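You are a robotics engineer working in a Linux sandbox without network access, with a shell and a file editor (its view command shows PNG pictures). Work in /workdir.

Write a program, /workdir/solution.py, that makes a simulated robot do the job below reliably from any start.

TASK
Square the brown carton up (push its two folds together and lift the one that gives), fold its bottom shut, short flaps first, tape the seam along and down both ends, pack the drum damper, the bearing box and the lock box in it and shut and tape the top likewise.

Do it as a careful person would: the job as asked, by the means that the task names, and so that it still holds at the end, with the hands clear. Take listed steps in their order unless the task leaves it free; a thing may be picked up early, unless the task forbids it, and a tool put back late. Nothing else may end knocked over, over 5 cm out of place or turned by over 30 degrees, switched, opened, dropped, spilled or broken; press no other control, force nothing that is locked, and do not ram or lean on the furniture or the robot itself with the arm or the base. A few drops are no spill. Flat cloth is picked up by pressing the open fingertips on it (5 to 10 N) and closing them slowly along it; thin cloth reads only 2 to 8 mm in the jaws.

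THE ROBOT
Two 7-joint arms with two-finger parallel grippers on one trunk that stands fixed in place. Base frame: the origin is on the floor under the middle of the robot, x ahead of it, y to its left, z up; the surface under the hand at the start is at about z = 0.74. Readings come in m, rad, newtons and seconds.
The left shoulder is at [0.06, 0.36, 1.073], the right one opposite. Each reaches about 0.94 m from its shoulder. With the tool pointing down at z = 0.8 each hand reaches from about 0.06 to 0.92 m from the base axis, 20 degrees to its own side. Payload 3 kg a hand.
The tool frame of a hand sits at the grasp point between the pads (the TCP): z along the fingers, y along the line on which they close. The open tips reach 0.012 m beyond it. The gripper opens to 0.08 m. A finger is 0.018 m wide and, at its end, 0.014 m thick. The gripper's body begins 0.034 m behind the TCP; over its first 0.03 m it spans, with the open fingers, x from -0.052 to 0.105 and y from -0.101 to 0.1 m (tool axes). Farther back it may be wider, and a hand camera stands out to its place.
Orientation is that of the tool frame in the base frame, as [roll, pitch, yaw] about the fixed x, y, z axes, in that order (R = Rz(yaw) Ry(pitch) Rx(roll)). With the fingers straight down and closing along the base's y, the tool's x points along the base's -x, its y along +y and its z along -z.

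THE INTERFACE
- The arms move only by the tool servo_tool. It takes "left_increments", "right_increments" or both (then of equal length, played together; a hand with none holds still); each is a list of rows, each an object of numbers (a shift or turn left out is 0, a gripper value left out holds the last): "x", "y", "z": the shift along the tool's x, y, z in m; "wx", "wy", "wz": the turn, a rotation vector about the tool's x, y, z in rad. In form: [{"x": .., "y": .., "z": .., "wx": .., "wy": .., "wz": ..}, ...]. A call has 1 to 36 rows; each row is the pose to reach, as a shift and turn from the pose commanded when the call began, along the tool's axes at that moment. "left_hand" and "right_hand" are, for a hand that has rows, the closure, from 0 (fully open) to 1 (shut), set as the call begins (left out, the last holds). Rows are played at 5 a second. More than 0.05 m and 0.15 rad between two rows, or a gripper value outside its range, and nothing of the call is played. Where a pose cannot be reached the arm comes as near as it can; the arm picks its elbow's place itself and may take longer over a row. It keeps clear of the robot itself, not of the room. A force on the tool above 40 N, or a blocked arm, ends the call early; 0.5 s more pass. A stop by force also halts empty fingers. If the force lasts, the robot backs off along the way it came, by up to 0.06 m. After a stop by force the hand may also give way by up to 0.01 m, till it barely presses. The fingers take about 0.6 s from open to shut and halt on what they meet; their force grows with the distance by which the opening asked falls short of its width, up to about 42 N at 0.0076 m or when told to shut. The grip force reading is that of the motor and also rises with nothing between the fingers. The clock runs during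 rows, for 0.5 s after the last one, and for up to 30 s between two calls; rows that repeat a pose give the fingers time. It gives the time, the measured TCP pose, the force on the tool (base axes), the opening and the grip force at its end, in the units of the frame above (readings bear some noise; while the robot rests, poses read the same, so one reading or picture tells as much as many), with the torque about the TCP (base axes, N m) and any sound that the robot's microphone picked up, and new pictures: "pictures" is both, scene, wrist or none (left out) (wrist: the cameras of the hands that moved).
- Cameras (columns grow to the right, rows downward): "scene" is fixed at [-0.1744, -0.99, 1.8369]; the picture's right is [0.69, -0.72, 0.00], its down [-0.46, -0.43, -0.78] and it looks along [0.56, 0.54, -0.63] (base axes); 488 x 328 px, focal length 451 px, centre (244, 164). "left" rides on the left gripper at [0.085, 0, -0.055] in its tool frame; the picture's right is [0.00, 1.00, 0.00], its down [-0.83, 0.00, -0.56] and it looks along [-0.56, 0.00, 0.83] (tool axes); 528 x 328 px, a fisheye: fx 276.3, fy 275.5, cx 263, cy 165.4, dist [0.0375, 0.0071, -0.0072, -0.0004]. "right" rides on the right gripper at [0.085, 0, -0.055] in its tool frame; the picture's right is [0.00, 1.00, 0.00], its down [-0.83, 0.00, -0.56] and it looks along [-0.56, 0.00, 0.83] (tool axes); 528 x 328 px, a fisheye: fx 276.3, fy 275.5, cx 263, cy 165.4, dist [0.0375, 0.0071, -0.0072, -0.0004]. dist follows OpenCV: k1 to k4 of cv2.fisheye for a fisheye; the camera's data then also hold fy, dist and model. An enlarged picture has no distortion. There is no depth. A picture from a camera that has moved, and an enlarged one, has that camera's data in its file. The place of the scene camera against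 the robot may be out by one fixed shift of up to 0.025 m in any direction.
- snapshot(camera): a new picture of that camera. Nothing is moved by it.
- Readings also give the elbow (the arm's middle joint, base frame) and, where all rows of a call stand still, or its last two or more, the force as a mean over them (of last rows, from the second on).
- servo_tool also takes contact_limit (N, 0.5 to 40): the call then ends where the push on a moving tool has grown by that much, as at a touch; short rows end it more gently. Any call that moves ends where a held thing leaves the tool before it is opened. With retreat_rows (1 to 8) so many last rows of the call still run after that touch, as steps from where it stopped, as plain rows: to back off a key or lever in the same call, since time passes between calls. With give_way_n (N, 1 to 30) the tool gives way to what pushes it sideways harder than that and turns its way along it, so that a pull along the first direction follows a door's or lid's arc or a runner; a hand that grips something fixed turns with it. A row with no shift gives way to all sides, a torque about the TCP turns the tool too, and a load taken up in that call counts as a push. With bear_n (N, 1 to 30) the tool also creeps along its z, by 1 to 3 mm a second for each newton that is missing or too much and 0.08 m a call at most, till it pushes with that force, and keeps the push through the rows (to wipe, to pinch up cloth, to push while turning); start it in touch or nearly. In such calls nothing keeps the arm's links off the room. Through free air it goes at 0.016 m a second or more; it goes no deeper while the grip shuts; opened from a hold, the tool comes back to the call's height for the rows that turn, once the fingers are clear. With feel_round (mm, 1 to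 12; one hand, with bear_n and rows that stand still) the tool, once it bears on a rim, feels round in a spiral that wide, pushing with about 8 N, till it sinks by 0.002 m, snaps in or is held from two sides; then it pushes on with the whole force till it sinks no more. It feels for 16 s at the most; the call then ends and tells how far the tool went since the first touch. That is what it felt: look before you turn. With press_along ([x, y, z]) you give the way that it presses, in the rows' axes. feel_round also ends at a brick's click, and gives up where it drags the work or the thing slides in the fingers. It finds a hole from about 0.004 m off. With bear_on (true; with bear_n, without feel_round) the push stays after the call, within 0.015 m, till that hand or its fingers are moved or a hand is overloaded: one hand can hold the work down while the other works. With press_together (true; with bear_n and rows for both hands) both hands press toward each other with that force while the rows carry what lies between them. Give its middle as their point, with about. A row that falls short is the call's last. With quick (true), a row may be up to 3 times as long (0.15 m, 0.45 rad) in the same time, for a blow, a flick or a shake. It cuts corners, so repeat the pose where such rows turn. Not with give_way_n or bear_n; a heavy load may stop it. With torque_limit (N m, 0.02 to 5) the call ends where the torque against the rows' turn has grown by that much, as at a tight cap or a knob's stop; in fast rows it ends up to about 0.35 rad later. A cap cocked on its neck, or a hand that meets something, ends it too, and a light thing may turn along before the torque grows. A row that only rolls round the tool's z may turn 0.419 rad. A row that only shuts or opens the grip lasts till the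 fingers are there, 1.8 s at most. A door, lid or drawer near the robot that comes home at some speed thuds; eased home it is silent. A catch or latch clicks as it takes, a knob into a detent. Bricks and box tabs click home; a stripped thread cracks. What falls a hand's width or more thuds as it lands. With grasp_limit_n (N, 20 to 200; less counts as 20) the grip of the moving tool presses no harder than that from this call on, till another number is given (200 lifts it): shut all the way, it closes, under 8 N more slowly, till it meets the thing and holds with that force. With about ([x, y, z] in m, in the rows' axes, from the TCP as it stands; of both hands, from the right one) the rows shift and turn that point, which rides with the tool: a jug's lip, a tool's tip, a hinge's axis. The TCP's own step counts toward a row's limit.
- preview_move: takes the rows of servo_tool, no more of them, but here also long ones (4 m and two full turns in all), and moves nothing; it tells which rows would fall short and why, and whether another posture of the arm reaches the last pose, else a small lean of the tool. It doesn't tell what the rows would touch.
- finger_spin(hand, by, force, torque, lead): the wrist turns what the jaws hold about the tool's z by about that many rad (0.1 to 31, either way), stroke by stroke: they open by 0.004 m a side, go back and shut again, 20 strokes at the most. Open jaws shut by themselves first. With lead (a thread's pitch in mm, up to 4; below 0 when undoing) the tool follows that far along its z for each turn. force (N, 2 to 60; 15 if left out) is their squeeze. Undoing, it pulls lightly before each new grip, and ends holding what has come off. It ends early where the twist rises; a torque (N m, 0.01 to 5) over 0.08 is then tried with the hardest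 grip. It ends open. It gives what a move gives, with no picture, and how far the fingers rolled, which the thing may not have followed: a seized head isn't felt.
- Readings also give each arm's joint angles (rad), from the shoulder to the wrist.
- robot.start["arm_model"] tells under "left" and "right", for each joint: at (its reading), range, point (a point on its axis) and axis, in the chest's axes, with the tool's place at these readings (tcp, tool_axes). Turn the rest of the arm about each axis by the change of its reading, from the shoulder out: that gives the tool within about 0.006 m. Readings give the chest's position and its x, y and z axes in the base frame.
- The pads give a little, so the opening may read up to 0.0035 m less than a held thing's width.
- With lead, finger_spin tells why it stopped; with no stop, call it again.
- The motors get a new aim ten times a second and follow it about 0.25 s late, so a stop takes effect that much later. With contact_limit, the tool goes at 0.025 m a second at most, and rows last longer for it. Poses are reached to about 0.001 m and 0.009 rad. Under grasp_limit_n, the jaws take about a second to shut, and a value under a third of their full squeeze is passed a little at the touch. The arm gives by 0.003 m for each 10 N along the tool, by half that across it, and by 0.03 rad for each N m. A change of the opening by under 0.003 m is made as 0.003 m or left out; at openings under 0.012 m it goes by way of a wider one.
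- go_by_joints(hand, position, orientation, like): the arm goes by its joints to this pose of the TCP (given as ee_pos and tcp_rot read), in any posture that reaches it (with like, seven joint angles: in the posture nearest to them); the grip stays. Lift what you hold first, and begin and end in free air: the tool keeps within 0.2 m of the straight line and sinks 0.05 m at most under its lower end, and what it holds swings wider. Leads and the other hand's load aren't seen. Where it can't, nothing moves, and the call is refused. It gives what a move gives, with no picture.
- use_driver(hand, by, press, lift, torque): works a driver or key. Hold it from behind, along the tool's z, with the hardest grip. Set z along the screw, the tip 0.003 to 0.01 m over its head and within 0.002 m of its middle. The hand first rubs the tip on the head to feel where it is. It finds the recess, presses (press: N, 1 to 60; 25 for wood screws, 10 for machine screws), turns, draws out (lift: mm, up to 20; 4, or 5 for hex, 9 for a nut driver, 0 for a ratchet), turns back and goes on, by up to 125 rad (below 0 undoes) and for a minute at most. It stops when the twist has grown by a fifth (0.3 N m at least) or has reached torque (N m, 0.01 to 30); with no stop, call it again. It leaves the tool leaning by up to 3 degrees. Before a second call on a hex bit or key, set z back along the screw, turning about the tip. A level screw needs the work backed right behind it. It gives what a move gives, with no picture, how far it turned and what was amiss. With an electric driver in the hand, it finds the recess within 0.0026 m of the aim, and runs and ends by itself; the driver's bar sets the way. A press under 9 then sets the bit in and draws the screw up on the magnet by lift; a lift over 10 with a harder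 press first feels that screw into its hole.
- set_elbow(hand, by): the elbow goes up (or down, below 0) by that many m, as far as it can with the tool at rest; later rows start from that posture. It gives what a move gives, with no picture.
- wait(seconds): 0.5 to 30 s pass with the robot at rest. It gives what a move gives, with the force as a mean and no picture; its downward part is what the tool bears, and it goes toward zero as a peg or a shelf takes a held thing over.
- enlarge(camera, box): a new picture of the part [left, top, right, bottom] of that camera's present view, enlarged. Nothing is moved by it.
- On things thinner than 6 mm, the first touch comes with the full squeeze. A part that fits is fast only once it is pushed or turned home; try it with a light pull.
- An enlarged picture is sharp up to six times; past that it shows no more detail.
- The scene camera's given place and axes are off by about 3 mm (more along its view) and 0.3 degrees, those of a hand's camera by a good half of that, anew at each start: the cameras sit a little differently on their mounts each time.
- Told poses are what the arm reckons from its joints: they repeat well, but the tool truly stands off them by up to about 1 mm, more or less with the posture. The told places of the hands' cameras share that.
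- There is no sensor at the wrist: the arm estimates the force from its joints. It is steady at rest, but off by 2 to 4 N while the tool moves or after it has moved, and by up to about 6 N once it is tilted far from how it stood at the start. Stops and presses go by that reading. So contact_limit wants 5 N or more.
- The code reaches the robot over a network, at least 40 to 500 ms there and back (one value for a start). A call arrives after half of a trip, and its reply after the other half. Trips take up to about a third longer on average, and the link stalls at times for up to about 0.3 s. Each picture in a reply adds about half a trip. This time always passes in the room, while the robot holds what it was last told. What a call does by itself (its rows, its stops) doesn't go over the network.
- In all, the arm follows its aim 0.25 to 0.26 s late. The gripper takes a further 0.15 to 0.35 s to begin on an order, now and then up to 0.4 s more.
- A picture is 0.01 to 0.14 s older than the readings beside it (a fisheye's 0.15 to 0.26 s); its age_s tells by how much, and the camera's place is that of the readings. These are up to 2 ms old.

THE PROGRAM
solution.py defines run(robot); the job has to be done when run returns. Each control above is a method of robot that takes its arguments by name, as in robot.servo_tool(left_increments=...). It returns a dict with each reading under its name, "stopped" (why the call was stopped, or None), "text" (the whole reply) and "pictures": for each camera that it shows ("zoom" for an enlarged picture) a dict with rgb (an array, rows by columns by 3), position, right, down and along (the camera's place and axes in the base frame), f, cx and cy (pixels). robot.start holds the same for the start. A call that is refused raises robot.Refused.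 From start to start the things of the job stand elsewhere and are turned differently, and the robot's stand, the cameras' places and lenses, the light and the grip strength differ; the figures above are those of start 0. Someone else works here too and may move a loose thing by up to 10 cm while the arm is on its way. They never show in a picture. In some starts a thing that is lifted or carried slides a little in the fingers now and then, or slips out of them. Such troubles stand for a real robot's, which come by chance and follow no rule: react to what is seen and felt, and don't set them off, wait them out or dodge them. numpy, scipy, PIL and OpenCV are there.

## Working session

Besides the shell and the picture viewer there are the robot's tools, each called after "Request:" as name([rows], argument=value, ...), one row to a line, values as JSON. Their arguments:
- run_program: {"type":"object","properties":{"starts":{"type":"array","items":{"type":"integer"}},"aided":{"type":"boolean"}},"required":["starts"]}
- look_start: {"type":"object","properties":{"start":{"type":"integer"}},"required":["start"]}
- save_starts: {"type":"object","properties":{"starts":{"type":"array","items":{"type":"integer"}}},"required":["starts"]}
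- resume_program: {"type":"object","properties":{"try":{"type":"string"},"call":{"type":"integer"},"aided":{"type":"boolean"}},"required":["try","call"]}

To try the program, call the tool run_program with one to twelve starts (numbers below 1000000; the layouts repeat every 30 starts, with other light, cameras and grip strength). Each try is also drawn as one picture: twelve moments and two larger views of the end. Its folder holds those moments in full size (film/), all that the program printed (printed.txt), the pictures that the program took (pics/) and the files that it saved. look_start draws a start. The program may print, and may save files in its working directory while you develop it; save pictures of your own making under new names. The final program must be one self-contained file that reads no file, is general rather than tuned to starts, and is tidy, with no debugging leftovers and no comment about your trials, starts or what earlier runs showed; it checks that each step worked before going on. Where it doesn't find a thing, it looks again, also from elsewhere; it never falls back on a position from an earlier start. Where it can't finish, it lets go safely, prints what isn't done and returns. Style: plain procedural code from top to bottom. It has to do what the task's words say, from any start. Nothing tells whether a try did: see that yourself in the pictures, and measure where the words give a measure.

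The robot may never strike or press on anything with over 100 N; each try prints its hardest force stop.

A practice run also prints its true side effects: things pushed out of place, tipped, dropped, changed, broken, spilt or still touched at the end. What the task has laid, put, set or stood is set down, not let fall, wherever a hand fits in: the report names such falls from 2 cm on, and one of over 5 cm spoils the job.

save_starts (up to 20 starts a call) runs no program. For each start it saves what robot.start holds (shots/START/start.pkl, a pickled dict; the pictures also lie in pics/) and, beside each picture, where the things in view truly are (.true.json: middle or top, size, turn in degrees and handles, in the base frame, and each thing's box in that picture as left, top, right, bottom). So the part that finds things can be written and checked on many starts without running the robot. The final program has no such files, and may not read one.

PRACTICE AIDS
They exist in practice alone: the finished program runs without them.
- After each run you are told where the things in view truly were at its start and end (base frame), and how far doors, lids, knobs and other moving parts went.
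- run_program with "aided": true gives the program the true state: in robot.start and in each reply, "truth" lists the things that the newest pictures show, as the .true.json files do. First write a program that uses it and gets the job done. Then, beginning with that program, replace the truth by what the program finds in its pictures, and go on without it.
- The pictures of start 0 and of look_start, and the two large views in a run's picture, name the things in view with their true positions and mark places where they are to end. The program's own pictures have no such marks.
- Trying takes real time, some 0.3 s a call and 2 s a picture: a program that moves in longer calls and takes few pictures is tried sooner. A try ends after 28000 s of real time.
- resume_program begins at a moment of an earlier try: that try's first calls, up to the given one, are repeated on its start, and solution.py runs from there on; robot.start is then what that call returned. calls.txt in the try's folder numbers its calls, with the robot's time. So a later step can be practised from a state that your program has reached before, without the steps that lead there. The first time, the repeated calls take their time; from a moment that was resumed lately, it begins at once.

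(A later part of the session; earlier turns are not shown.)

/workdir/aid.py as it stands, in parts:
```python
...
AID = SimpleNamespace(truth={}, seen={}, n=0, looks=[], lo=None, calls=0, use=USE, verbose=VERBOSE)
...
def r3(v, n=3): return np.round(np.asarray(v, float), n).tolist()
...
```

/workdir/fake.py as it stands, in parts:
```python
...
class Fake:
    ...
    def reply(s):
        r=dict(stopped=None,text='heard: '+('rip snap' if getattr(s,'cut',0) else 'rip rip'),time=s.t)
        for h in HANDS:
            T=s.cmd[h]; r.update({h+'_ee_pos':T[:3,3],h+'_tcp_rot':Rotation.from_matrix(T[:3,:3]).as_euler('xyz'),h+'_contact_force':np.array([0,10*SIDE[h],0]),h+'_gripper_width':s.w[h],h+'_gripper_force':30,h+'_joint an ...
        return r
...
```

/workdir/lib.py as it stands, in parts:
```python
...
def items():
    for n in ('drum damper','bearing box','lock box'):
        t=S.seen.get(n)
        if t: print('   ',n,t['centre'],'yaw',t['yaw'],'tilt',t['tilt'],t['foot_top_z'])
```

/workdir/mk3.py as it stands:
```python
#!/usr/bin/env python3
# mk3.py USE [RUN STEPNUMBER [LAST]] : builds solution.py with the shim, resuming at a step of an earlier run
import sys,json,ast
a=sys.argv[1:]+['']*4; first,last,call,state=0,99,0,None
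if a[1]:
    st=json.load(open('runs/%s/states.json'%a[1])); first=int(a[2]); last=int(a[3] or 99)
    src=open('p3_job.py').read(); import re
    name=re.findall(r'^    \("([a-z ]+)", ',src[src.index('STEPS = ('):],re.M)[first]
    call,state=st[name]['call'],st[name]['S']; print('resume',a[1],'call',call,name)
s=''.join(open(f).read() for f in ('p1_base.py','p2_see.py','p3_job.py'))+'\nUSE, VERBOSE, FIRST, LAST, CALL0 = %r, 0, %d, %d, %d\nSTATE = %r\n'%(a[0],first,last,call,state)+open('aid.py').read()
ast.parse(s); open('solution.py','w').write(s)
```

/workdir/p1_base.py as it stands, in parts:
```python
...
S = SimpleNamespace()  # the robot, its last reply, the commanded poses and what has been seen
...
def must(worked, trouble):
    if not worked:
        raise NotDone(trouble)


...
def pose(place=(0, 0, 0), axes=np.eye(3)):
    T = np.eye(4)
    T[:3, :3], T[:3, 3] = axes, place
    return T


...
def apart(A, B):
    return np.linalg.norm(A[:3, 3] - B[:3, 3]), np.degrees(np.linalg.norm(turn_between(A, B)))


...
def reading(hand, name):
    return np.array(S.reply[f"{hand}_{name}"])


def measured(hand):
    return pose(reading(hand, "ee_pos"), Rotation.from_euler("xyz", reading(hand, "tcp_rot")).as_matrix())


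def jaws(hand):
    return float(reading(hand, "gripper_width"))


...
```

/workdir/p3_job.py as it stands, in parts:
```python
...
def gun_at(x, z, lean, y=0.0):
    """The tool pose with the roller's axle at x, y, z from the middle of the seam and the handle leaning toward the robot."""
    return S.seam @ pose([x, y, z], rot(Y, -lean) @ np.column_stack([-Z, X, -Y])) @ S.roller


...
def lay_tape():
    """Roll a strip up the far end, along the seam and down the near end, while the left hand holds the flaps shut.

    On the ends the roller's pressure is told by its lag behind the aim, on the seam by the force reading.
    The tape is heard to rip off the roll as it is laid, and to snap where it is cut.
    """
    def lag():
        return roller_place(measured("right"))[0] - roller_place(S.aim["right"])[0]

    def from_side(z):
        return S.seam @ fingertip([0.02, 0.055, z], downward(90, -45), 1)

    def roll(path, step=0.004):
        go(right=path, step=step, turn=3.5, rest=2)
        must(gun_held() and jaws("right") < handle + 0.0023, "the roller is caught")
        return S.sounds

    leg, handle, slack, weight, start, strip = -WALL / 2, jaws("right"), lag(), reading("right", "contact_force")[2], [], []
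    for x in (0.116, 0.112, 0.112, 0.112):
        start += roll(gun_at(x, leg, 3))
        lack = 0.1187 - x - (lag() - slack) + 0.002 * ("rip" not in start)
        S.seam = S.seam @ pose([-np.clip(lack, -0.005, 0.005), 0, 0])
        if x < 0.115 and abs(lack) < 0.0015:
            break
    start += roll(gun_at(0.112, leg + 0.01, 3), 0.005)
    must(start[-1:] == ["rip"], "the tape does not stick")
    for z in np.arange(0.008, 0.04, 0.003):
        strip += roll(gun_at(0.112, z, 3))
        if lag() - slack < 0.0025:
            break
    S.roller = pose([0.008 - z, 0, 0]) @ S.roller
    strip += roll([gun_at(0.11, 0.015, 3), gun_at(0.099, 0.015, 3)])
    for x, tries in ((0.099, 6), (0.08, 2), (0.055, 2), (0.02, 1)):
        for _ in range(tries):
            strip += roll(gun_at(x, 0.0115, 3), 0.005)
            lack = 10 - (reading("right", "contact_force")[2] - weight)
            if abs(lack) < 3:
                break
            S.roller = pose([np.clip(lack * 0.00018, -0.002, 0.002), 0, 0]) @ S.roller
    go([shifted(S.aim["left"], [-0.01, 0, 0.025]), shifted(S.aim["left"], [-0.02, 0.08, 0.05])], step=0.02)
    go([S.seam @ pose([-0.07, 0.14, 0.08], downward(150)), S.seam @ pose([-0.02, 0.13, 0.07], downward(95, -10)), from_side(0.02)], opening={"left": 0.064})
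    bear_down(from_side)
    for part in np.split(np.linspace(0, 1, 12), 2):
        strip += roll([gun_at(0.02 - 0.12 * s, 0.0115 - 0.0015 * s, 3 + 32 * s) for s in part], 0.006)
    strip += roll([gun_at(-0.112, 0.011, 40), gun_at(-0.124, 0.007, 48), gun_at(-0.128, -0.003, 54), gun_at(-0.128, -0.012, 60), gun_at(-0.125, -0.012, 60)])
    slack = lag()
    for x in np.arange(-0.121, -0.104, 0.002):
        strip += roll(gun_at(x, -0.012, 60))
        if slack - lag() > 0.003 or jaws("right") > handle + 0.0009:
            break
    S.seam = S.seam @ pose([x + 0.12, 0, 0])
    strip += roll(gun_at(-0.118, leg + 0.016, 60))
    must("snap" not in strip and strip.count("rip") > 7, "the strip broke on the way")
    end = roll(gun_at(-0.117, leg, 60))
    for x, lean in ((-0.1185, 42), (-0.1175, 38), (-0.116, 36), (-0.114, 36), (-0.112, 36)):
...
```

```bash
cd /workdir; cat > v/seg.sh <<'E'
# usage: seg.sh dir first last
awk -v a=$2 -v b=$3 '{n=substr($1,2)+0; if(n>=a&&n<=b) print}' runs/$1/moves.txt | sed -E 's/ Q4 \[[^]]*\]//' | cut -c1-170
E
chmod +x v/seg.sh; v/seg.sh 062_start77 296 310; echo; v/seg.sh 062_start61 579 593; echo; grep -n "held up\|fell\|short" runs/062_start78/moves.txt | cut -c1-250 | head
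```

```text
#296 t590 bring_gun:1261 r [0.8068, -0.0824, 0.9782] F[-2.0, 3.0, -4.0] w0.0220
#300 t594 roll:1295 r [0.792, -0.0821, 0.9794] F[-1.4, 2.2, -2.6] w0.0220 aim [116.0, -50.5] lag [3.2, 1.5]
#301 t596 roll:1295 r [0.7886, -0.0816, 0.9798] F[0.9, 1.7, -1.8] w0.0220 aim [112.0, -50.5] lag [5.3, 1.8] heard: rip
#302 t597 roll:1295 r [0.7879, -0.0816, 0.9895] F[1.1, 1.1, -2.3] w0.0220 aim [112.0, -40.5] lag [4.7, 1.5]
#303 t601 roll:1295 r [0.7862, -0.0819, 1.0379] F[-0.6, 0.6, -1.3] w0.0220 aim [112.0, 8.0] lag [-0.4, 1.8]
#304 t603 roll:1295 r [0.7729, -0.0813, 1.0436] F[-2.6, 2.5, -3.7] w0.0220 aim [99.0, 15.0] lag [-1.4, 0.6]
#305 t604 roll:1295 r [0.7728, -0.0813, 1.0409] F[-2.7, 3.1, -3.3] w0.0220 aim [99.0, 11.5] lag [-1.6, 1.4]
#306 t605 roll:1295 r [0.7732, -0.0813, 1.0406] F[-1.3, 2.8, 1.8] w0.0220 aim [99.0, 11.5] lag [-1.2, 2.7] heard: snap, rip
#307 t606 roll:1295 r [0.7731, -0.0816, 1.0405] F[-1.1, 2.7, 4.4] w0.0220 aim [99.0, 11.5] lag [-1.3, 3.4]
#308 t608 roll:1295 r [0.7545, -0.0802, 1.0403] F[-1.1, 2.8, 3.8] w0.0220 aim [80.0, 11.5] lag [-1.1, 3.2] heard: rip
#309 t611 roll:1295 r [0.7299, -0.0791, 1.0406] F[-1.5, 2.3, 3.3] w0.0220 aim [55.0, 11.5] lag [-0.5, 3.4] heard: rip
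#310 t613 roll:1295 r [0.6946, -0.0775, 1.0405] F[-3.5, 2.4, 4.5] w0.0220 aim [20.0, 11.5] lag [-0.7, 3.3] heard: rip

#579 t1190 bring_gun:1261 r [0.8159, -0.08, 1.0534] F[0.0, -2.0, -3.0] w0.0221
#583 t1194 roll:1295 r [0.8009, -0.0806, 1.0532] F[3.7, -2.6, -3.9] w0.0221 aim [116.0, -50.5] lag [2.3, 1.1]
#584 t1196 roll:1295 r [0.7948, -0.0807, 1.0537] F[4.9, -2.4, -3.2] w0.0222 aim [112.0, -50.5] lag [5.0, 1.4] heard: rip
#585 t1197 roll:1295 r [0.7931, -0.081, 1.0528] F[4.0, -1.7, -3.2] w0.0223 aim [112.0, -50.5] lag [4.9, 0.5]
#586 t1198 roll:1295 r [0.7911, -0.0811, 1.0533] F[4.9, -0.7, -4.4] w0.0226 aim [112.0, -50.5] lag [5.0, 1.0]
#587 t1200 roll:1295 r [0.7895, -0.0809, 1.063] F[5.6, -1.4, -4.0] w0.0228 aim [112.0, -40.5] lag [5.0, 0.7]
#588 t1203 roll:1295 r [0.7887, -0.0806, 1.1121] F[4.1, -2.1, -2.6] w0.0223 aim [112.0, 8.0] lag [2.3, 1.5]
#589 t1206 roll:1295 r [0.7746, -0.0811, 1.1179] F[1.9, -1.9, -3.2] w0.0221 aim [99.0, 15.0] lag [-0.7, 0.5]
#590 t1207 roll:1295 r [0.7745, -0.0808, 1.1172] F[2.2, -1.8, 3.8] w0.0221 aim [99.0, 11.5] lag [-0.6, 3.3] heard: snap, rip
#591 t1208 roll:1295 r [0.7744, -0.0808, 1.1172] F[2.4, -1.8, 4.9] w0.0221 aim [99.0, 11.5] lag [-0.7, 3.9]
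#592 t1210 roll:1295 r [0.7562, -0.0809, 1.1173] F[1.4, -1.5, 6.3] w0.0221 aim [80.0, 11.5] lag [0.3, 3.9] heard: rip
#593 t1212 roll:1295 r [0.7311, -0.0819, 1.1172] F[3.2, -1.1, 6.0] w0.0221 aim [55.0, 11.5] lag [0.5, 3.8] heard: rip

69:#85 t188 crease_short_flaps:973 l [0.6178, 0.0872, 1.0283] F[2.0, -0.0, 2.0] w0.0000 r [0.6146, -0.2437, 1.0275] F[2.0, -2.0, -1.0] w0.0000
70:#86 t190 crease_short_flaps:974 l [0.6179, 0.059, 0.9781] F[1.0, -0.0, 1.0] w0.0000 r [0.6145, -0.215, 0.9773] F[2.0, -2.0, 0.0] w0.0000
71:#87 t196 crease_short_flaps:975 l [0.6177, -0.007, 0.9151] F[1.0, 2.0, 6.0] w0.0000 r [0.6155, -0.1493, 0.9151] F[2.0, -3.0, 7.0] w0.0000
72:#88 t198 crease_short_flaps:976 l [0.6174, 0.0029, 0.9503] F[2.0, -0.0, 0.0] w0.0000 r [0.6145, -0.1591, 0.9496] F[1.0, -2.0, -0.0] w0.0000
73:#89 t200 crease_short_flaps:977 l [0.6175, 0.0426, 1.0477] F[1.0, 1.0, -0.0] w0.0000 r [0.6155, -0.1996, 1.0464] F[-1.0, -2.0, 1.0] w0.0000
82:#104 t227 press_short_flaps:984 r [0.658, -0.1241, 1.0277] F[-1.0, -1.0, 0.0] w0.0799
83:#105 t228 press_short_flaps:985 r [0.6584, -0.1247, 0.9738] F[-0.0, -2.0, 2.0] w0.0799
84:#106 t230 press_short_flaps:986 r [0.6581, -0.1239, 0.9283] F[-1.0, -2.0, 3.0] w0.0798
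262:#356 t742 fold_short_flaps:1004 l [0.4703, -0.0351, 0.953] F[0.0, -0.0, 1.0] w0.0799 r [0.7382, -0.1265, 0.9704] F[-2.0, -1.0, -1.0] w0.0799
263:#357 t743 fold_short_flaps:1005 l [0.4704, -0.0352, 0.8924] F[-0.0, -2.0, -0.0] w0.0799 r [0.7384, -0.1268, 0.9097] F[-0.0, -1.0, 1.0] w0.0799
```

```bash
cd /workdir; grep -n "withdraw_gun" runs/062_start78/moves.txt | head -3 | cut -c1-100; v/seg.sh 062_start78 136 165
```

```text
131:#166 t354 withdraw_gun:1276 r [0.7048, -0.0822, 1.1544] F[0.0, -3.0, -4.0] w0.0218
132:#168 t356 withdraw_gun:1277 r [0.7029, -0.2414, 1.1545] F[0.0, -2.0, -3.0] w0.0218 heard: snap
133:#170 t363 withdraw_gun:1279 r [0.6264, -0.3765, 0.8055] F[-1.0, 1.0, -3.0] w0.0218
#137 t298 find_gun:1161 r [0.6541, -0.5982, 0.9682] F[0.0, -1.0, 0.0] w0.0799
#140 t302 grip_gun:1178 r [0.7185, -0.5854, 0.8102] F[-0.0, -2.0, 1.0] w0.0480
#141 t304 grip_gun:1179 r [0.7178, -0.5856, 0.7709] F[-1.0, -1.0, 4.0] w0.0480
#142 t307 set_jaws:219 r [0.7179, -0.5854, 0.7711] F[-1.0, -4.0, 4.0] w0.0220
#143 t315 bring_gun:1261 r [0.8126, -0.0834, 0.9797] F[-0.0, -3.0, -2.0] w0.0218
#145 t317 bring_gun:1261 r [0.8129, -0.0825, 0.9804] F[-1.0, -3.0, -3.0] w0.0218
#149 t321 bring_gun:1261 r [0.814, -0.0829, 1.0523] F[1.0, -3.0, -2.0] w0.0218
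#153 t325 roll:1295 r [0.7993, -0.0829, 1.0524] F[3.3, -2.9, -4.2] w0.0218 aim [116.0, -50.5] lag [3.1, 0.4]
#154 t326 roll:1295 r [0.794, -0.0834, 1.0532] F[6.0, -2.0, -2.2] w0.0220 aim [112.0, -50.5] lag [6.2, 0.9]
#155 t328 roll:1295 r [0.7921, -0.0832, 1.0531] F[4.2, -1.6, -2.0] w0.0221 aim [112.0, -50.5] lag [7.3, 0.8]
#156 t329 roll:1295 r [0.7903, -0.0833, 1.0531] F[5.9, -1.7, -3.2] w0.0223 aim [112.0, -50.5] lag [7.3, 0.7]
#157 t331 roll:1295 r [0.7885, -0.0838, 1.0631] F[5.3, -1.4, -2.7] w0.0224 aim [112.0, -40.5] lag [7.3, 0.7] heard: rip
#158 t334 roll:1295 r [0.787, -0.0827, 1.1116] F[3.0, -2.8, -0.9] w0.0225 aim [112.0, 8.0] lag [2.2, 1.1] heard: rip, rip
#159 t337 roll:1295 r [0.775, -0.0825, 1.1205] F[5.8, -3.1, 2.9] w0.0225 aim [99.0, 15.0] lag [5.6, 2.7] heard: rip
#160 t338 roll:1295 r [0.7747, -0.0829, 1.1188] F[4.9, -2.3, 5.0] w0.0225 aim [99.0, 11.5] lag [5.6, 4.5]
#161 t340 roll:1295 r [0.7541, -0.0817, 1.1181] F[2.6, -4.4, 6.9] w0.0220 aim [80.0, 11.5] lag [-0.4, 4.3] heard: rip
#162 t342 roll:1295 r [0.7291, -0.0816, 1.1181] F[0.8, -3.4, 5.7] w0.0220 aim [55.0, 11.5] lag [-0.4, 4.3] heard: rip
#163 t345 roll:1295 r [0.6941, -0.0812, 1.118] F[2.7, -2.7, 5.1] w0.0218 aim [20.0, 11.5] lag [-0.8, 4.3] heard: rip
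#164 t347 lay_tape:1321 l [0.5665, -0.0024, 0.9832] F[1.0, -2.0, 0.0] w0.0519
#165 t352 lay_tape:1322 l [0.671, -0.026, 0.9591] F[1.0, -1.0, 1.0] w0.0640
```

```bash
cd /workdir; sed -n 163,168p runs/062_start78/calls.txt | cut -c1-300; grep -n "^#165" -A1 runs/062_start78/moves.txt | cut -c1-400; sed -n 1,200p aid.py | grep -n "def play" -A32 | cut -c1-200
```

```text
163 344.8 s servo_tool
164 347.1 s servo_tool
165 351.8 s servo_tool
166 353.6 s servo_tool
167 353.8 s snapshot
168 356.3 s servo_tool
130:#165 t352 lay_tape:1322 l [0.671, -0.026, 0.9591] F[1.0, -1.0, 1.0] w0.0640
131-#166 t354 withdraw_gun:1276 r [0.7048, -0.0822, 1.1544] F[0.0, -3.0, -4.0] w0.0218
```

```bash
cd /workdir; cat aid.py | cut -c1-220 | head -120; grep -h "lay_tape:1322" runs/06[02]_start*/moves.txt | cut -c1-200 | head -30
```

```text
# ================= development shim (not part of the final program)
import json, time, copy
AID = SimpleNamespace(truth={}, seen={}, n=0, looks=[], lo=None, calls=0, use=USE, verbose=VERBOSE)
LO, HI = np.array([-2.86, -1.73, -2.86, .105, -2.86, -.576, -3.65]), np.array([2.86, 1.73, 2.86, 3.04, 2.86, 3.12, 2.08])
def r3(v, n=3): return np.round(np.asarray(v, float), n).tolist()
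def _keep(r, new=False):
    t = r.get('truth')
    if t:
        t = t.get('things', t) if isinstance(t, dict) else t
        if new: AID.seen = {}
        AID.seen.update({a['name']: a for a in t}); AID.truth.update(AID.seen)
    return r
class Spy:
    def __init__(s, r): s.r = r; s.start = r.start; s.Refused = r.Refused
    def __getattr__(s, name):
        def f(**k):
            import sys
            r = _keep(getattr(s.r, name)(**k)); AID.calls += 1
            if name in ('servo_tool', 'set_elbow', 'go_by_joints'):
                fr = sys._getframe(1); chain = []
                while fr and fr.f_code.co_name != 'run':
                    if fr.f_code.co_name not in ('move', 'play', 'go', 'travel', '<lambda>'): chain.append('%s:%d' % (fr.f_code.co_name, fr.f_lineno))
                    fr = fr.f_back
                hs = [h for h in HANDS if h + '_increments' in k or k.get('hand') == h]
                out = []
                for h in hs:
                    q = np.array(r[h + '_joint angles']); m = np.minimum(q - LO, HI - q); m[3] -= 0.35
                    out.append('%s %s F%s w%.4f' % (h[0], r3(r[h + '_ee_pos'], 4), r3(r[h + '_contact_force'], 0), r[h + '_gripper_width']) + (' Q%d %s' % (m.argmin() + 1, r3(q, 2)) if m.min() < 0.12 or name != 'servo_to
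                if chain and chain[0].startswith('roll:'):
                    w = k['right_increments'][-1]; C = S.aim['right'] @ pose([w['x'], w['y'], w['z']], Rotation.from_rotvec([w['wx'], w['wy'], w['wz']]).as_matrix())
                    M = pose(r['right_ee_pos'], Rotation.from_euler('xyz', r['right_tcp_rot']).as_matrix())
                    out = ['r %s F%s w%.4f aim %s lag %s' % (r3(r['right_ee_pos'], 4), r3(r['right_contact_force'], 1), r['right_gripper_width'], r3(roller_place(C)[::2] * 1000, 1), r3((roller_place(M) - roller_place(C))
                extra = [l[:150] for l in r['text'].split('\n') if l and not l.startswith(('time', 'left_', 'right_', 'chest', 'left joints', 'right joints', 'stops so'))]
                print('#%d t%.0f %s' % (AID.calls, r['time'], chain[0] if chain else ''), *out, *extra, file=AID.log, flush=True)
                if (r['stopped'] and 'as was asked' not in r['stopped']) or any('reach' in e or 'short' in e for e in extra): print('  ! #%d' % AID.calls, chain[:2], str(r['stopped'] or extra)[:140], file=AID.seelog, flu
                if chain and chain[0].startswith(('bring_gun', 'withdraw_gun')) and 'right' in hs and 'left' not in hs and S.gun_in_hand and 'contact_limit' not in k and robot_aided():
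                    g = {a['name']: a for a in (lambda t: t.get('things', t) if isinstance(t, dict) else t)(s.r.snapshot(camera='right').get('truth') or [])}.get('red tape gun'); AID.calls += 1
                    T = pose(r['right_ee_pos'], Rotation.from_euler('xyz', r['right_tcp_rot']).as_matrix())
                    if g: print('     ingrip #%d %s mm grip %.0f' % (AID.calls, r3((at(GUN_HOLD @ inv(T), g['centre']) - [0, 0, 0.029]) * 1000, 0), r['right_gripper_force']), file=AID.seelog, flush=True)
            return r
        return f
def robot_aided(): return bool(AID.truth)
_look = look
def look(hands=HANDS):
    AID.seen = {}
    pics = _look(hands); AID.n += 1
    AID.looks.append(dict(n=AID.n, call=AID.calls, step=AID.step, hands=list(hands), truth=copy.deepcopy(AID.seen), jaws=[jaws(h) for h in hands], tools=[measured(h).tolist() for h in HANDS], pos=[list(map(float, p['posi
                          carton=None if not hasattr(S, 'carton') else {k: np.asarray(v).tolist() for k, v in vars(S.carton).items()}))
    json.dump(AID.looks, open('looks.json', 'w'))
    return pics
def true_carton(seen, guess):
    P = []; Q = []
    side = {'front': (0, -.0765, .0505), 'back': (0, .0765, .0505), 'left': (.107, 0, .047), 'right': (-.107, 0, .047)}
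    for n, t in seen.items():
        w = n.split()
        if n == 'brown carton': P.append((0, -.0765, 0)); Q.append(t['centre'])
        elif n.endswith('wall'): P.append((*side[w[2]][:2], 0)); Q.append(t['centre'])
        elif n.endswith('flap'): s = side[w[2]]; P.append((s[0], s[1], s[2] * (1 if w[3] == 'top' else -1))); Q.append(t['pivot'])
    if len(P) < 4: return None
    th = [t['now'] if 'back' not in n else 180 - t['now'] for n, t in seen.items() if n.endswith('wall')]; th = np.mean(th) if th else 90
    P = np.array(P); Q = np.array(Q); P[:, 0] -= P[:, 1] * cos(th); P[:, 1] *= sin(th)
    R = Rotation.align_vectors(Q - Q.mean(0), P - P.mean(0))[0].as_matrix(); c = Q.mean(0) - R @ P.mean(0)
    sg = np.sign(np.diag(R.T @ guess.pose[:3, :3])); R = R * sg
    off = Rotation.from_matrix(R @ guess.pose[:3, :3].T).as_rotvec(degrees=True)
    end, other = ('top', 'bottom') if sg[2] > 0 else ('bottom', 'top')
    ang = lambda w, e: seen.get('brown carton %s %s flap' % (w, e), {}).get('now')
    names = ('back', 'front') if sg[1] > 0 else ('front', 'back')
    out = copy.deepcopy(guess); out.pose = pose([c[0], c[1], guess.pose[2, 3]], rot(Z, off[2]) @ guess.pose[:3, :3])
    out.shear = -sg[0] * sg[1] / np.tan(np.radians(th)); out.long = [g if ang(n, end) is None else ang(n, end) for n, g in zip(names, guess.long)]
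    sh = [ang(w, end) for w in ('left', 'right') if ang(w, end) is not None]; out.short = min(sh) if sh else guess.short
    out.note = 'dz %.4f tip %.1f short %s other %s' % (c[2] - guess.pose[2, 3], np.hypot(*off[:2]), [ang(w, end) for w in ('left', 'right')], [ang(w, other) for w in side])
    out.bad = np.hypot(*off[:2]) > 15 or th < 45
    return out
def tell(c): return '%s yaw %.1f shear %.2f long %s' % (r3(c.pose[:2, 3], 4), wrap(bearing_of(c.pose[:3, np.argmin(abs(c.pose[2, :2]))]), 90), c.shear, r3(c.long, 0))
def both(name, true, show):
    real = globals().get(name)
    def f(*a):
        t = true(*a); v = None
        if real:
            t0 = time.process_time(); v = real(*a); t0 = time.process_time() - t0
        if show: print(file=None if AID.verbose or name == 'see_carton' else AID.log, end=''); print('   %s #%d' % (name[4:], AID.calls), *[x for x in a[1:] if isinstance(x, str)], show(t, v) + (' (%.1fs)' % t0 if real a
        return v if name in AID.use or 'all' in AID.use else t
    globals()[name] = f
def t_table(pics): S.edge = getattr(S, 'edge', 0.545)
def t_flat(pics):
    c = AID.seen.get('brown carton') or AID.seen.get('brown carton inside') and None
    if c: return on_table(*c['centre'][:2], c['yaw'] + 90) @ pose([0, -0.075, 0])
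    c = AID.seen.get('brown carton front top flap')
    if c: return on_table(*c['pivot'][:2], bearing_of(np.subtract(c['centre'], c['pivot']))) @ pose([-0.0505, -0.075, 0])
def t_gun(pics):
    g = AID.seen.get('red tape gun')
    if not g and 'see_gun' not in AID.use and 'all' not in AID.use:
        S.robot.snapshot(camera='scene'); g = AID.truth.get('red tape gun')
        if not g:
            keep = dict(S.aim); go(right=pose([0.62, -0.5, 1.1], downward(180))); S.robot.snapshot(camera='right'); g = AID.truth.get('red tape gun'); go(right=keep['right'])
        AID.looks[-1]['truth']['red tape gun'] = g
    return on_table(*g['centre'][:2], g['yaw']) if g else None
def t_part(pics, name, near=None):
    g = AID.seen.get(name)
    if not g: return None
    yaw = g['yaw'] if near is None else bearing_of(near.pose[:3, 0]) + wrap(g['yaw'] - bearing_of(near.pose[:3, 0]), 90 if name == BEARING else 180)
    if name == DAMPER: yaw = AID.rod + wrap(g['yaw'] - AID.rod, 180)
    return SimpleNamespace(name=name, size=PARTS[name], pose=on_table(*g['centre'][:2], yaw))
AID.rod = 20
def t_carton(pics, guess):
    c = true_carton(AID.seen, guess)
    if c is None: return None
    AID.note = c.note; bad = c.bad; del c.note, c.bad
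    return None if bad else c
def t_inside(pics, name):
    g = AID.seen.get(name); AID.note = str(g and (r3(at(inv(rim()), g['centre'])), g['yaw'], g['tilt']))
    return bool(g) and bool(np.all(np.abs(at(inv(rim()), g['centre'])) < (0.1, 0.075, 0.1)))
def planar(t, v):
    if t is None or v is None: return '%s | %s' % tuple(None if a is None else (r3(a[:2, 3]), round(bearing_of(a[:3, 0]))) for a in (t, v))
    return 'true %s %.0f err %s mm %.1f deg' % (r3(t[:2, 3]), bearing_of(t[:3, 0]), r3((v - t)[:2, 3] * 1000, 1), wrap(bearing_of(v[:3, 0]) - bearing_of(t[:3, 0]), 90))
if 'see_table' not in globals():
    see_table = t_table
    def is_table(points): return bool(np.all((points[:, 0] > S.edge) & (points[:, 1] < 0.47)))
#142 t269 lay_tape:1322 l [0.687, -0.0199, 0.9533] F[-1.0, 0.0, -1.0] w0.0637
#343 t655 lay_tape:1322 l [0.6891, -0.0187, 0.8787] F[-1.0, 1.0, -1.0] w0.0641
#142 t271 lay_tape:1322 l [0.6762, -0.023, 0.9533] F[1.0, 1.0, 2.0] w0.0640
#339 t650 lay_tape:1322 l [0.6775, -0.0221, 0.8797] F[1.0, 1.0, 2.0] w0.0640
#140 t260 lay_tape:1322 l [0.6781, -0.0235, 0.9537] F[-1.0, -3.0, 3.0] w0.0641
#319 t609 lay_tape:1322 l [0.6782, -0.0223, 0.8792] F[-0.0, -2.0, 2.0] w0.0641
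#151 t323 lay_tape:1322 l [0.6865, -0.0195, 0.9535] F[1.0, 0.0, -0.0] w0.0640
#331 t710 lay_tape:1322 l [0.6838, -0.0237, 0.879] F[-1.0, -2.0, -2.0] w0.0638
#131 t294 lay_tape:1322 l [0.6768, -0.021, 0.9533] F[-0.0, 2.0, 1.0] w0.0637
#214 t482 lay_tape:1322 l [0.6787, -0.0345, 0.9529] F[1.0, 0.0, 2.0] w0.0637
#450 t998 lay_tape:1322 l [0.6793, -0.018, 0.8801] F[-0.0, 1.0, 2.0] w0.0637
#138 t280 lay_tape:1322 l [0.6735, -0.0205, 0.9535] F[-3.0, 1.0, 1.0] w0.0640
#317 t656 lay_tape:1322 l [0.675, -0.017, 0.8789] F[-3.0, 2.0, -0.0] w0.0638
#152 t310 lay_tape:1322 l [0.6755, -0.0214, 0.9525] F[-1.0, -1.0, 1.0] w0.0640
#239 t485 lay_tape:1322 l [0.678, -0.0296, 0.9529] F[-2.0, 0.0, 2.0] w0.0640
#419 t852 lay_tape:1322 l [0.6758, -0.0181, 0.8788] F[-1.0, -0.0, 1.0] w0.0640
#506 t1030 lay_tape:1322 l [0.6815, -0.0205, 0.8782] F[-0.0, 0.0, 1.0] w0.0640
#139 t261 lay_tape:1322 l [0.6727, -0.022, 0.9535] F[-1.0, -0.0, -1.0] w0.0639
#320 t604 lay_tape:1322 l [0.6732, -0.0232, 0.8788] F[-1.0, 0.0, 0.0] w0.0639
#150 t313 lay_tape:1322 l [0.664, -0.0204, 0.9541] F[-1.0, -0.0, 1.0] w0.0638
#232 t480 lay_tape:1322 l [0.6687, -0.0247, 0.9534] F[-0.0, 0.0, -0.0] w0.0638
#326 t670 lay_tape:1322 l [0.6636, -0.026, 0.9535] F[-0.0, 0.0, 1.0] w0.0638
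#416 t853 lay_tape:1322 l [0.6674, -0.0248, 0.9531] F[-0.0, -0.0, -0.0] w0.0638
#505 t1036 lay_tape:1322 l [0.6656, -0.0252, 0.9524] F[-2.0, 1.0, 0.0] w0.0638
#596 t1221 lay_tape:1322 l [0.674, -0.0243, 0.9526] F[-1.0, 1.0, -1.0] w0.0638
#670 t1378 lay_tape:1322 l [0.6677, -0.0237, 0.9526] F[-1.0, -0.0, 0.0] w0.0638
#152 t291 lay_tape:1322 l [0.6696, -0.0213, 0.9532] F[-5.0, 2.0, 2.0] w0.0637
#334 t644 lay_tape:1322 l [0.6809, -0.0218, 0.8795] F[-2.0, 4.0, 1.0] w0.0640
#129 t299 lay_tape:1322 l [0.6769, -0.0222, 0.9531] F[-1.0, 1.0, 1.0] w0.0637
#307 t711 lay_tape:1322 l [0.6777, -0.0224, 0.8783] F[-0.0, 1.0, 0.0] w0.0637
```

```bash
cd /workdir; v/seg.sh 062_start78 170 182; grep -h "^  ! " runs/06[02]_start*/seen.txt | cut -c1-220 | head -30
```

```text
#170 t363 withdraw_gun:1279 r [0.6264, -0.3765, 0.8055] F[-1.0, 1.0, -3.0] w0.0218
#172 t365 tape_seam:1370 l [0.6499, 0.0742, 1.1092] F[2.0, -1.0, -1.0] w0.0640
#173 t368 put_gun_back:1227 r [0.721, -0.5852, 0.7848] F[-1.0, -2.0, -4.0] w0.0218
#174 t371 put_gun_back:1229 r [0.7212, -0.5857, 0.7712] F[2.0, -3.0, 1.0] w0.0218 stopped in row 10 (right hand): the force on the tool changed by as much as was asked; t
#175 t374 set_jaws:219 r [0.7214, -0.5854, 0.7717] F[1.0, -1.0, 3.0] w0.0479
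#176 t375 lift_to:244 r [0.7211, -0.5858, 0.9388] F[1.0, -0.0, -1.0] w0.0479
#177 t377 find_gun:1161 r [0.6534, -0.5993, 0.9677] F[0.0, -1.0, -1.0] w0.0799
#180 t382 stand_by:577 l [0.6139, 0.1099, 1.1] F[1.0, -1.0, 0.0] w0.0799 r [0.6142, -0.2706, 1.1005] F[0.0, -2.0, -1.0] w0.0799
  ! #263 ['lower_into_carton:1122', 'pack:1137'] stopped in row 13 (left hand): the held thing left the tool; the commanded pose is now the measured one
  ! #160 ['put_gun_back:1229', 'tape_seam:1371'] stopped in row 5 (right hand): the force on the tool passed its limit at 40 N (the readings are from after the stop); the commanded pose is 
  ! #333 ['lower_into_carton:1122', 'pack:1137'] stopped in row 6 (left hand): the held thing left the tool; the commanded pose is now the measured one
  ! #368 ['lower_into_carton:1122', 'pack:1137'] stopped in row 14 (left hand): the held thing left the tool; the commanded pose is now the measured one
  ! #130 ['bring_gun:1261', 'tape_seam:1359'] stopped in row 4 (right hand): the held thing left the tool; the commanded pose is now the measured one
```

```bash
cd /workdir; python3 - <<'E'
s=open('p3_job.py').read()
old=s[s.index("    for x in (0.116, 0.112, 0.112, 0.112):"):s.index("    S.roller = pose([0.008 - z, 0, 0]) @ S.roller")]
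new='''    for x in (0.116, 0.111, 0.111, 0.111):
        start += roll(gun_at(x, leg, 3))
        lack = 0.1187 - x - (lag() - slack) - 6 * (jaws("right") - handle)
        S.seam = S.seam @ pose([-np.clip(lack, -0.005, 0.005), 0, 0])
        if x < 0.115 and abs(lack) < 0.0015:
            break
    start += roll(gun_at(0.111, leg + 0.012, 3), 0.005)
    must(start[-1:] == ["rip"], "the tape does not stick")
    for z in np.arange(0.008, 0.04, 0.003):
        strip += roll(gun_at(0.111, z, 3))
        if lag() - slack < 0.0025:
            break
'''
s=s.replace(old,new)
s=s.replace("for x in np.arange(-0.121, -0.104, 0.002):","for x in np.arange(-0.121, -0.097, 0.002):")
s=s.replace("On the ends the roller's pressure is told by its lag behind the aim, on the seam by the force reading.","On the ends the roller's pressure is told by its lag behind the aim and by the handle prying the jaws open,\n    on the seam by the force reading.")
open('p3_job.py','w').write(s)
a=open('aid.py').read()
if '_play = play' not in a:
    a=a.replace("def robot_aided():","""_play = play
def play(rows, options):
    ok = _play(rows, options)
    if not ok and not S.reply['stopped']:
        print('  ! #%d short' % AID.calls, [(h, r3(T[:3, 3], 4), r3(apart(T, measured(h)), 4)) for h, T in rows[-1].items()], [l[:200] for l in S.reply['text'].split('\\n') if 'row' in l or 'short' in l], file=AID.seelog, flush=True)
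    return ok
def robot_aided():""")
    open('aid.py','w').write(a)
E
python3 mk3.py all; cat brief.sh
```

```text
#!/bin/bash
# brief.sh RUN : the notable lines of a run's logs
for d in runs/$1_start*; do echo "--- $d"; grep -E "  ! |None \| None|False|\| None" $d/seen.txt | cut -c1-${2:-190}; grep ingrip $d/seen.txt | awk -F'[][]' '{split($2,a,","); if (a[1]>6||a[1]<-6) print}' ; cat $d/printed.txt; done
```

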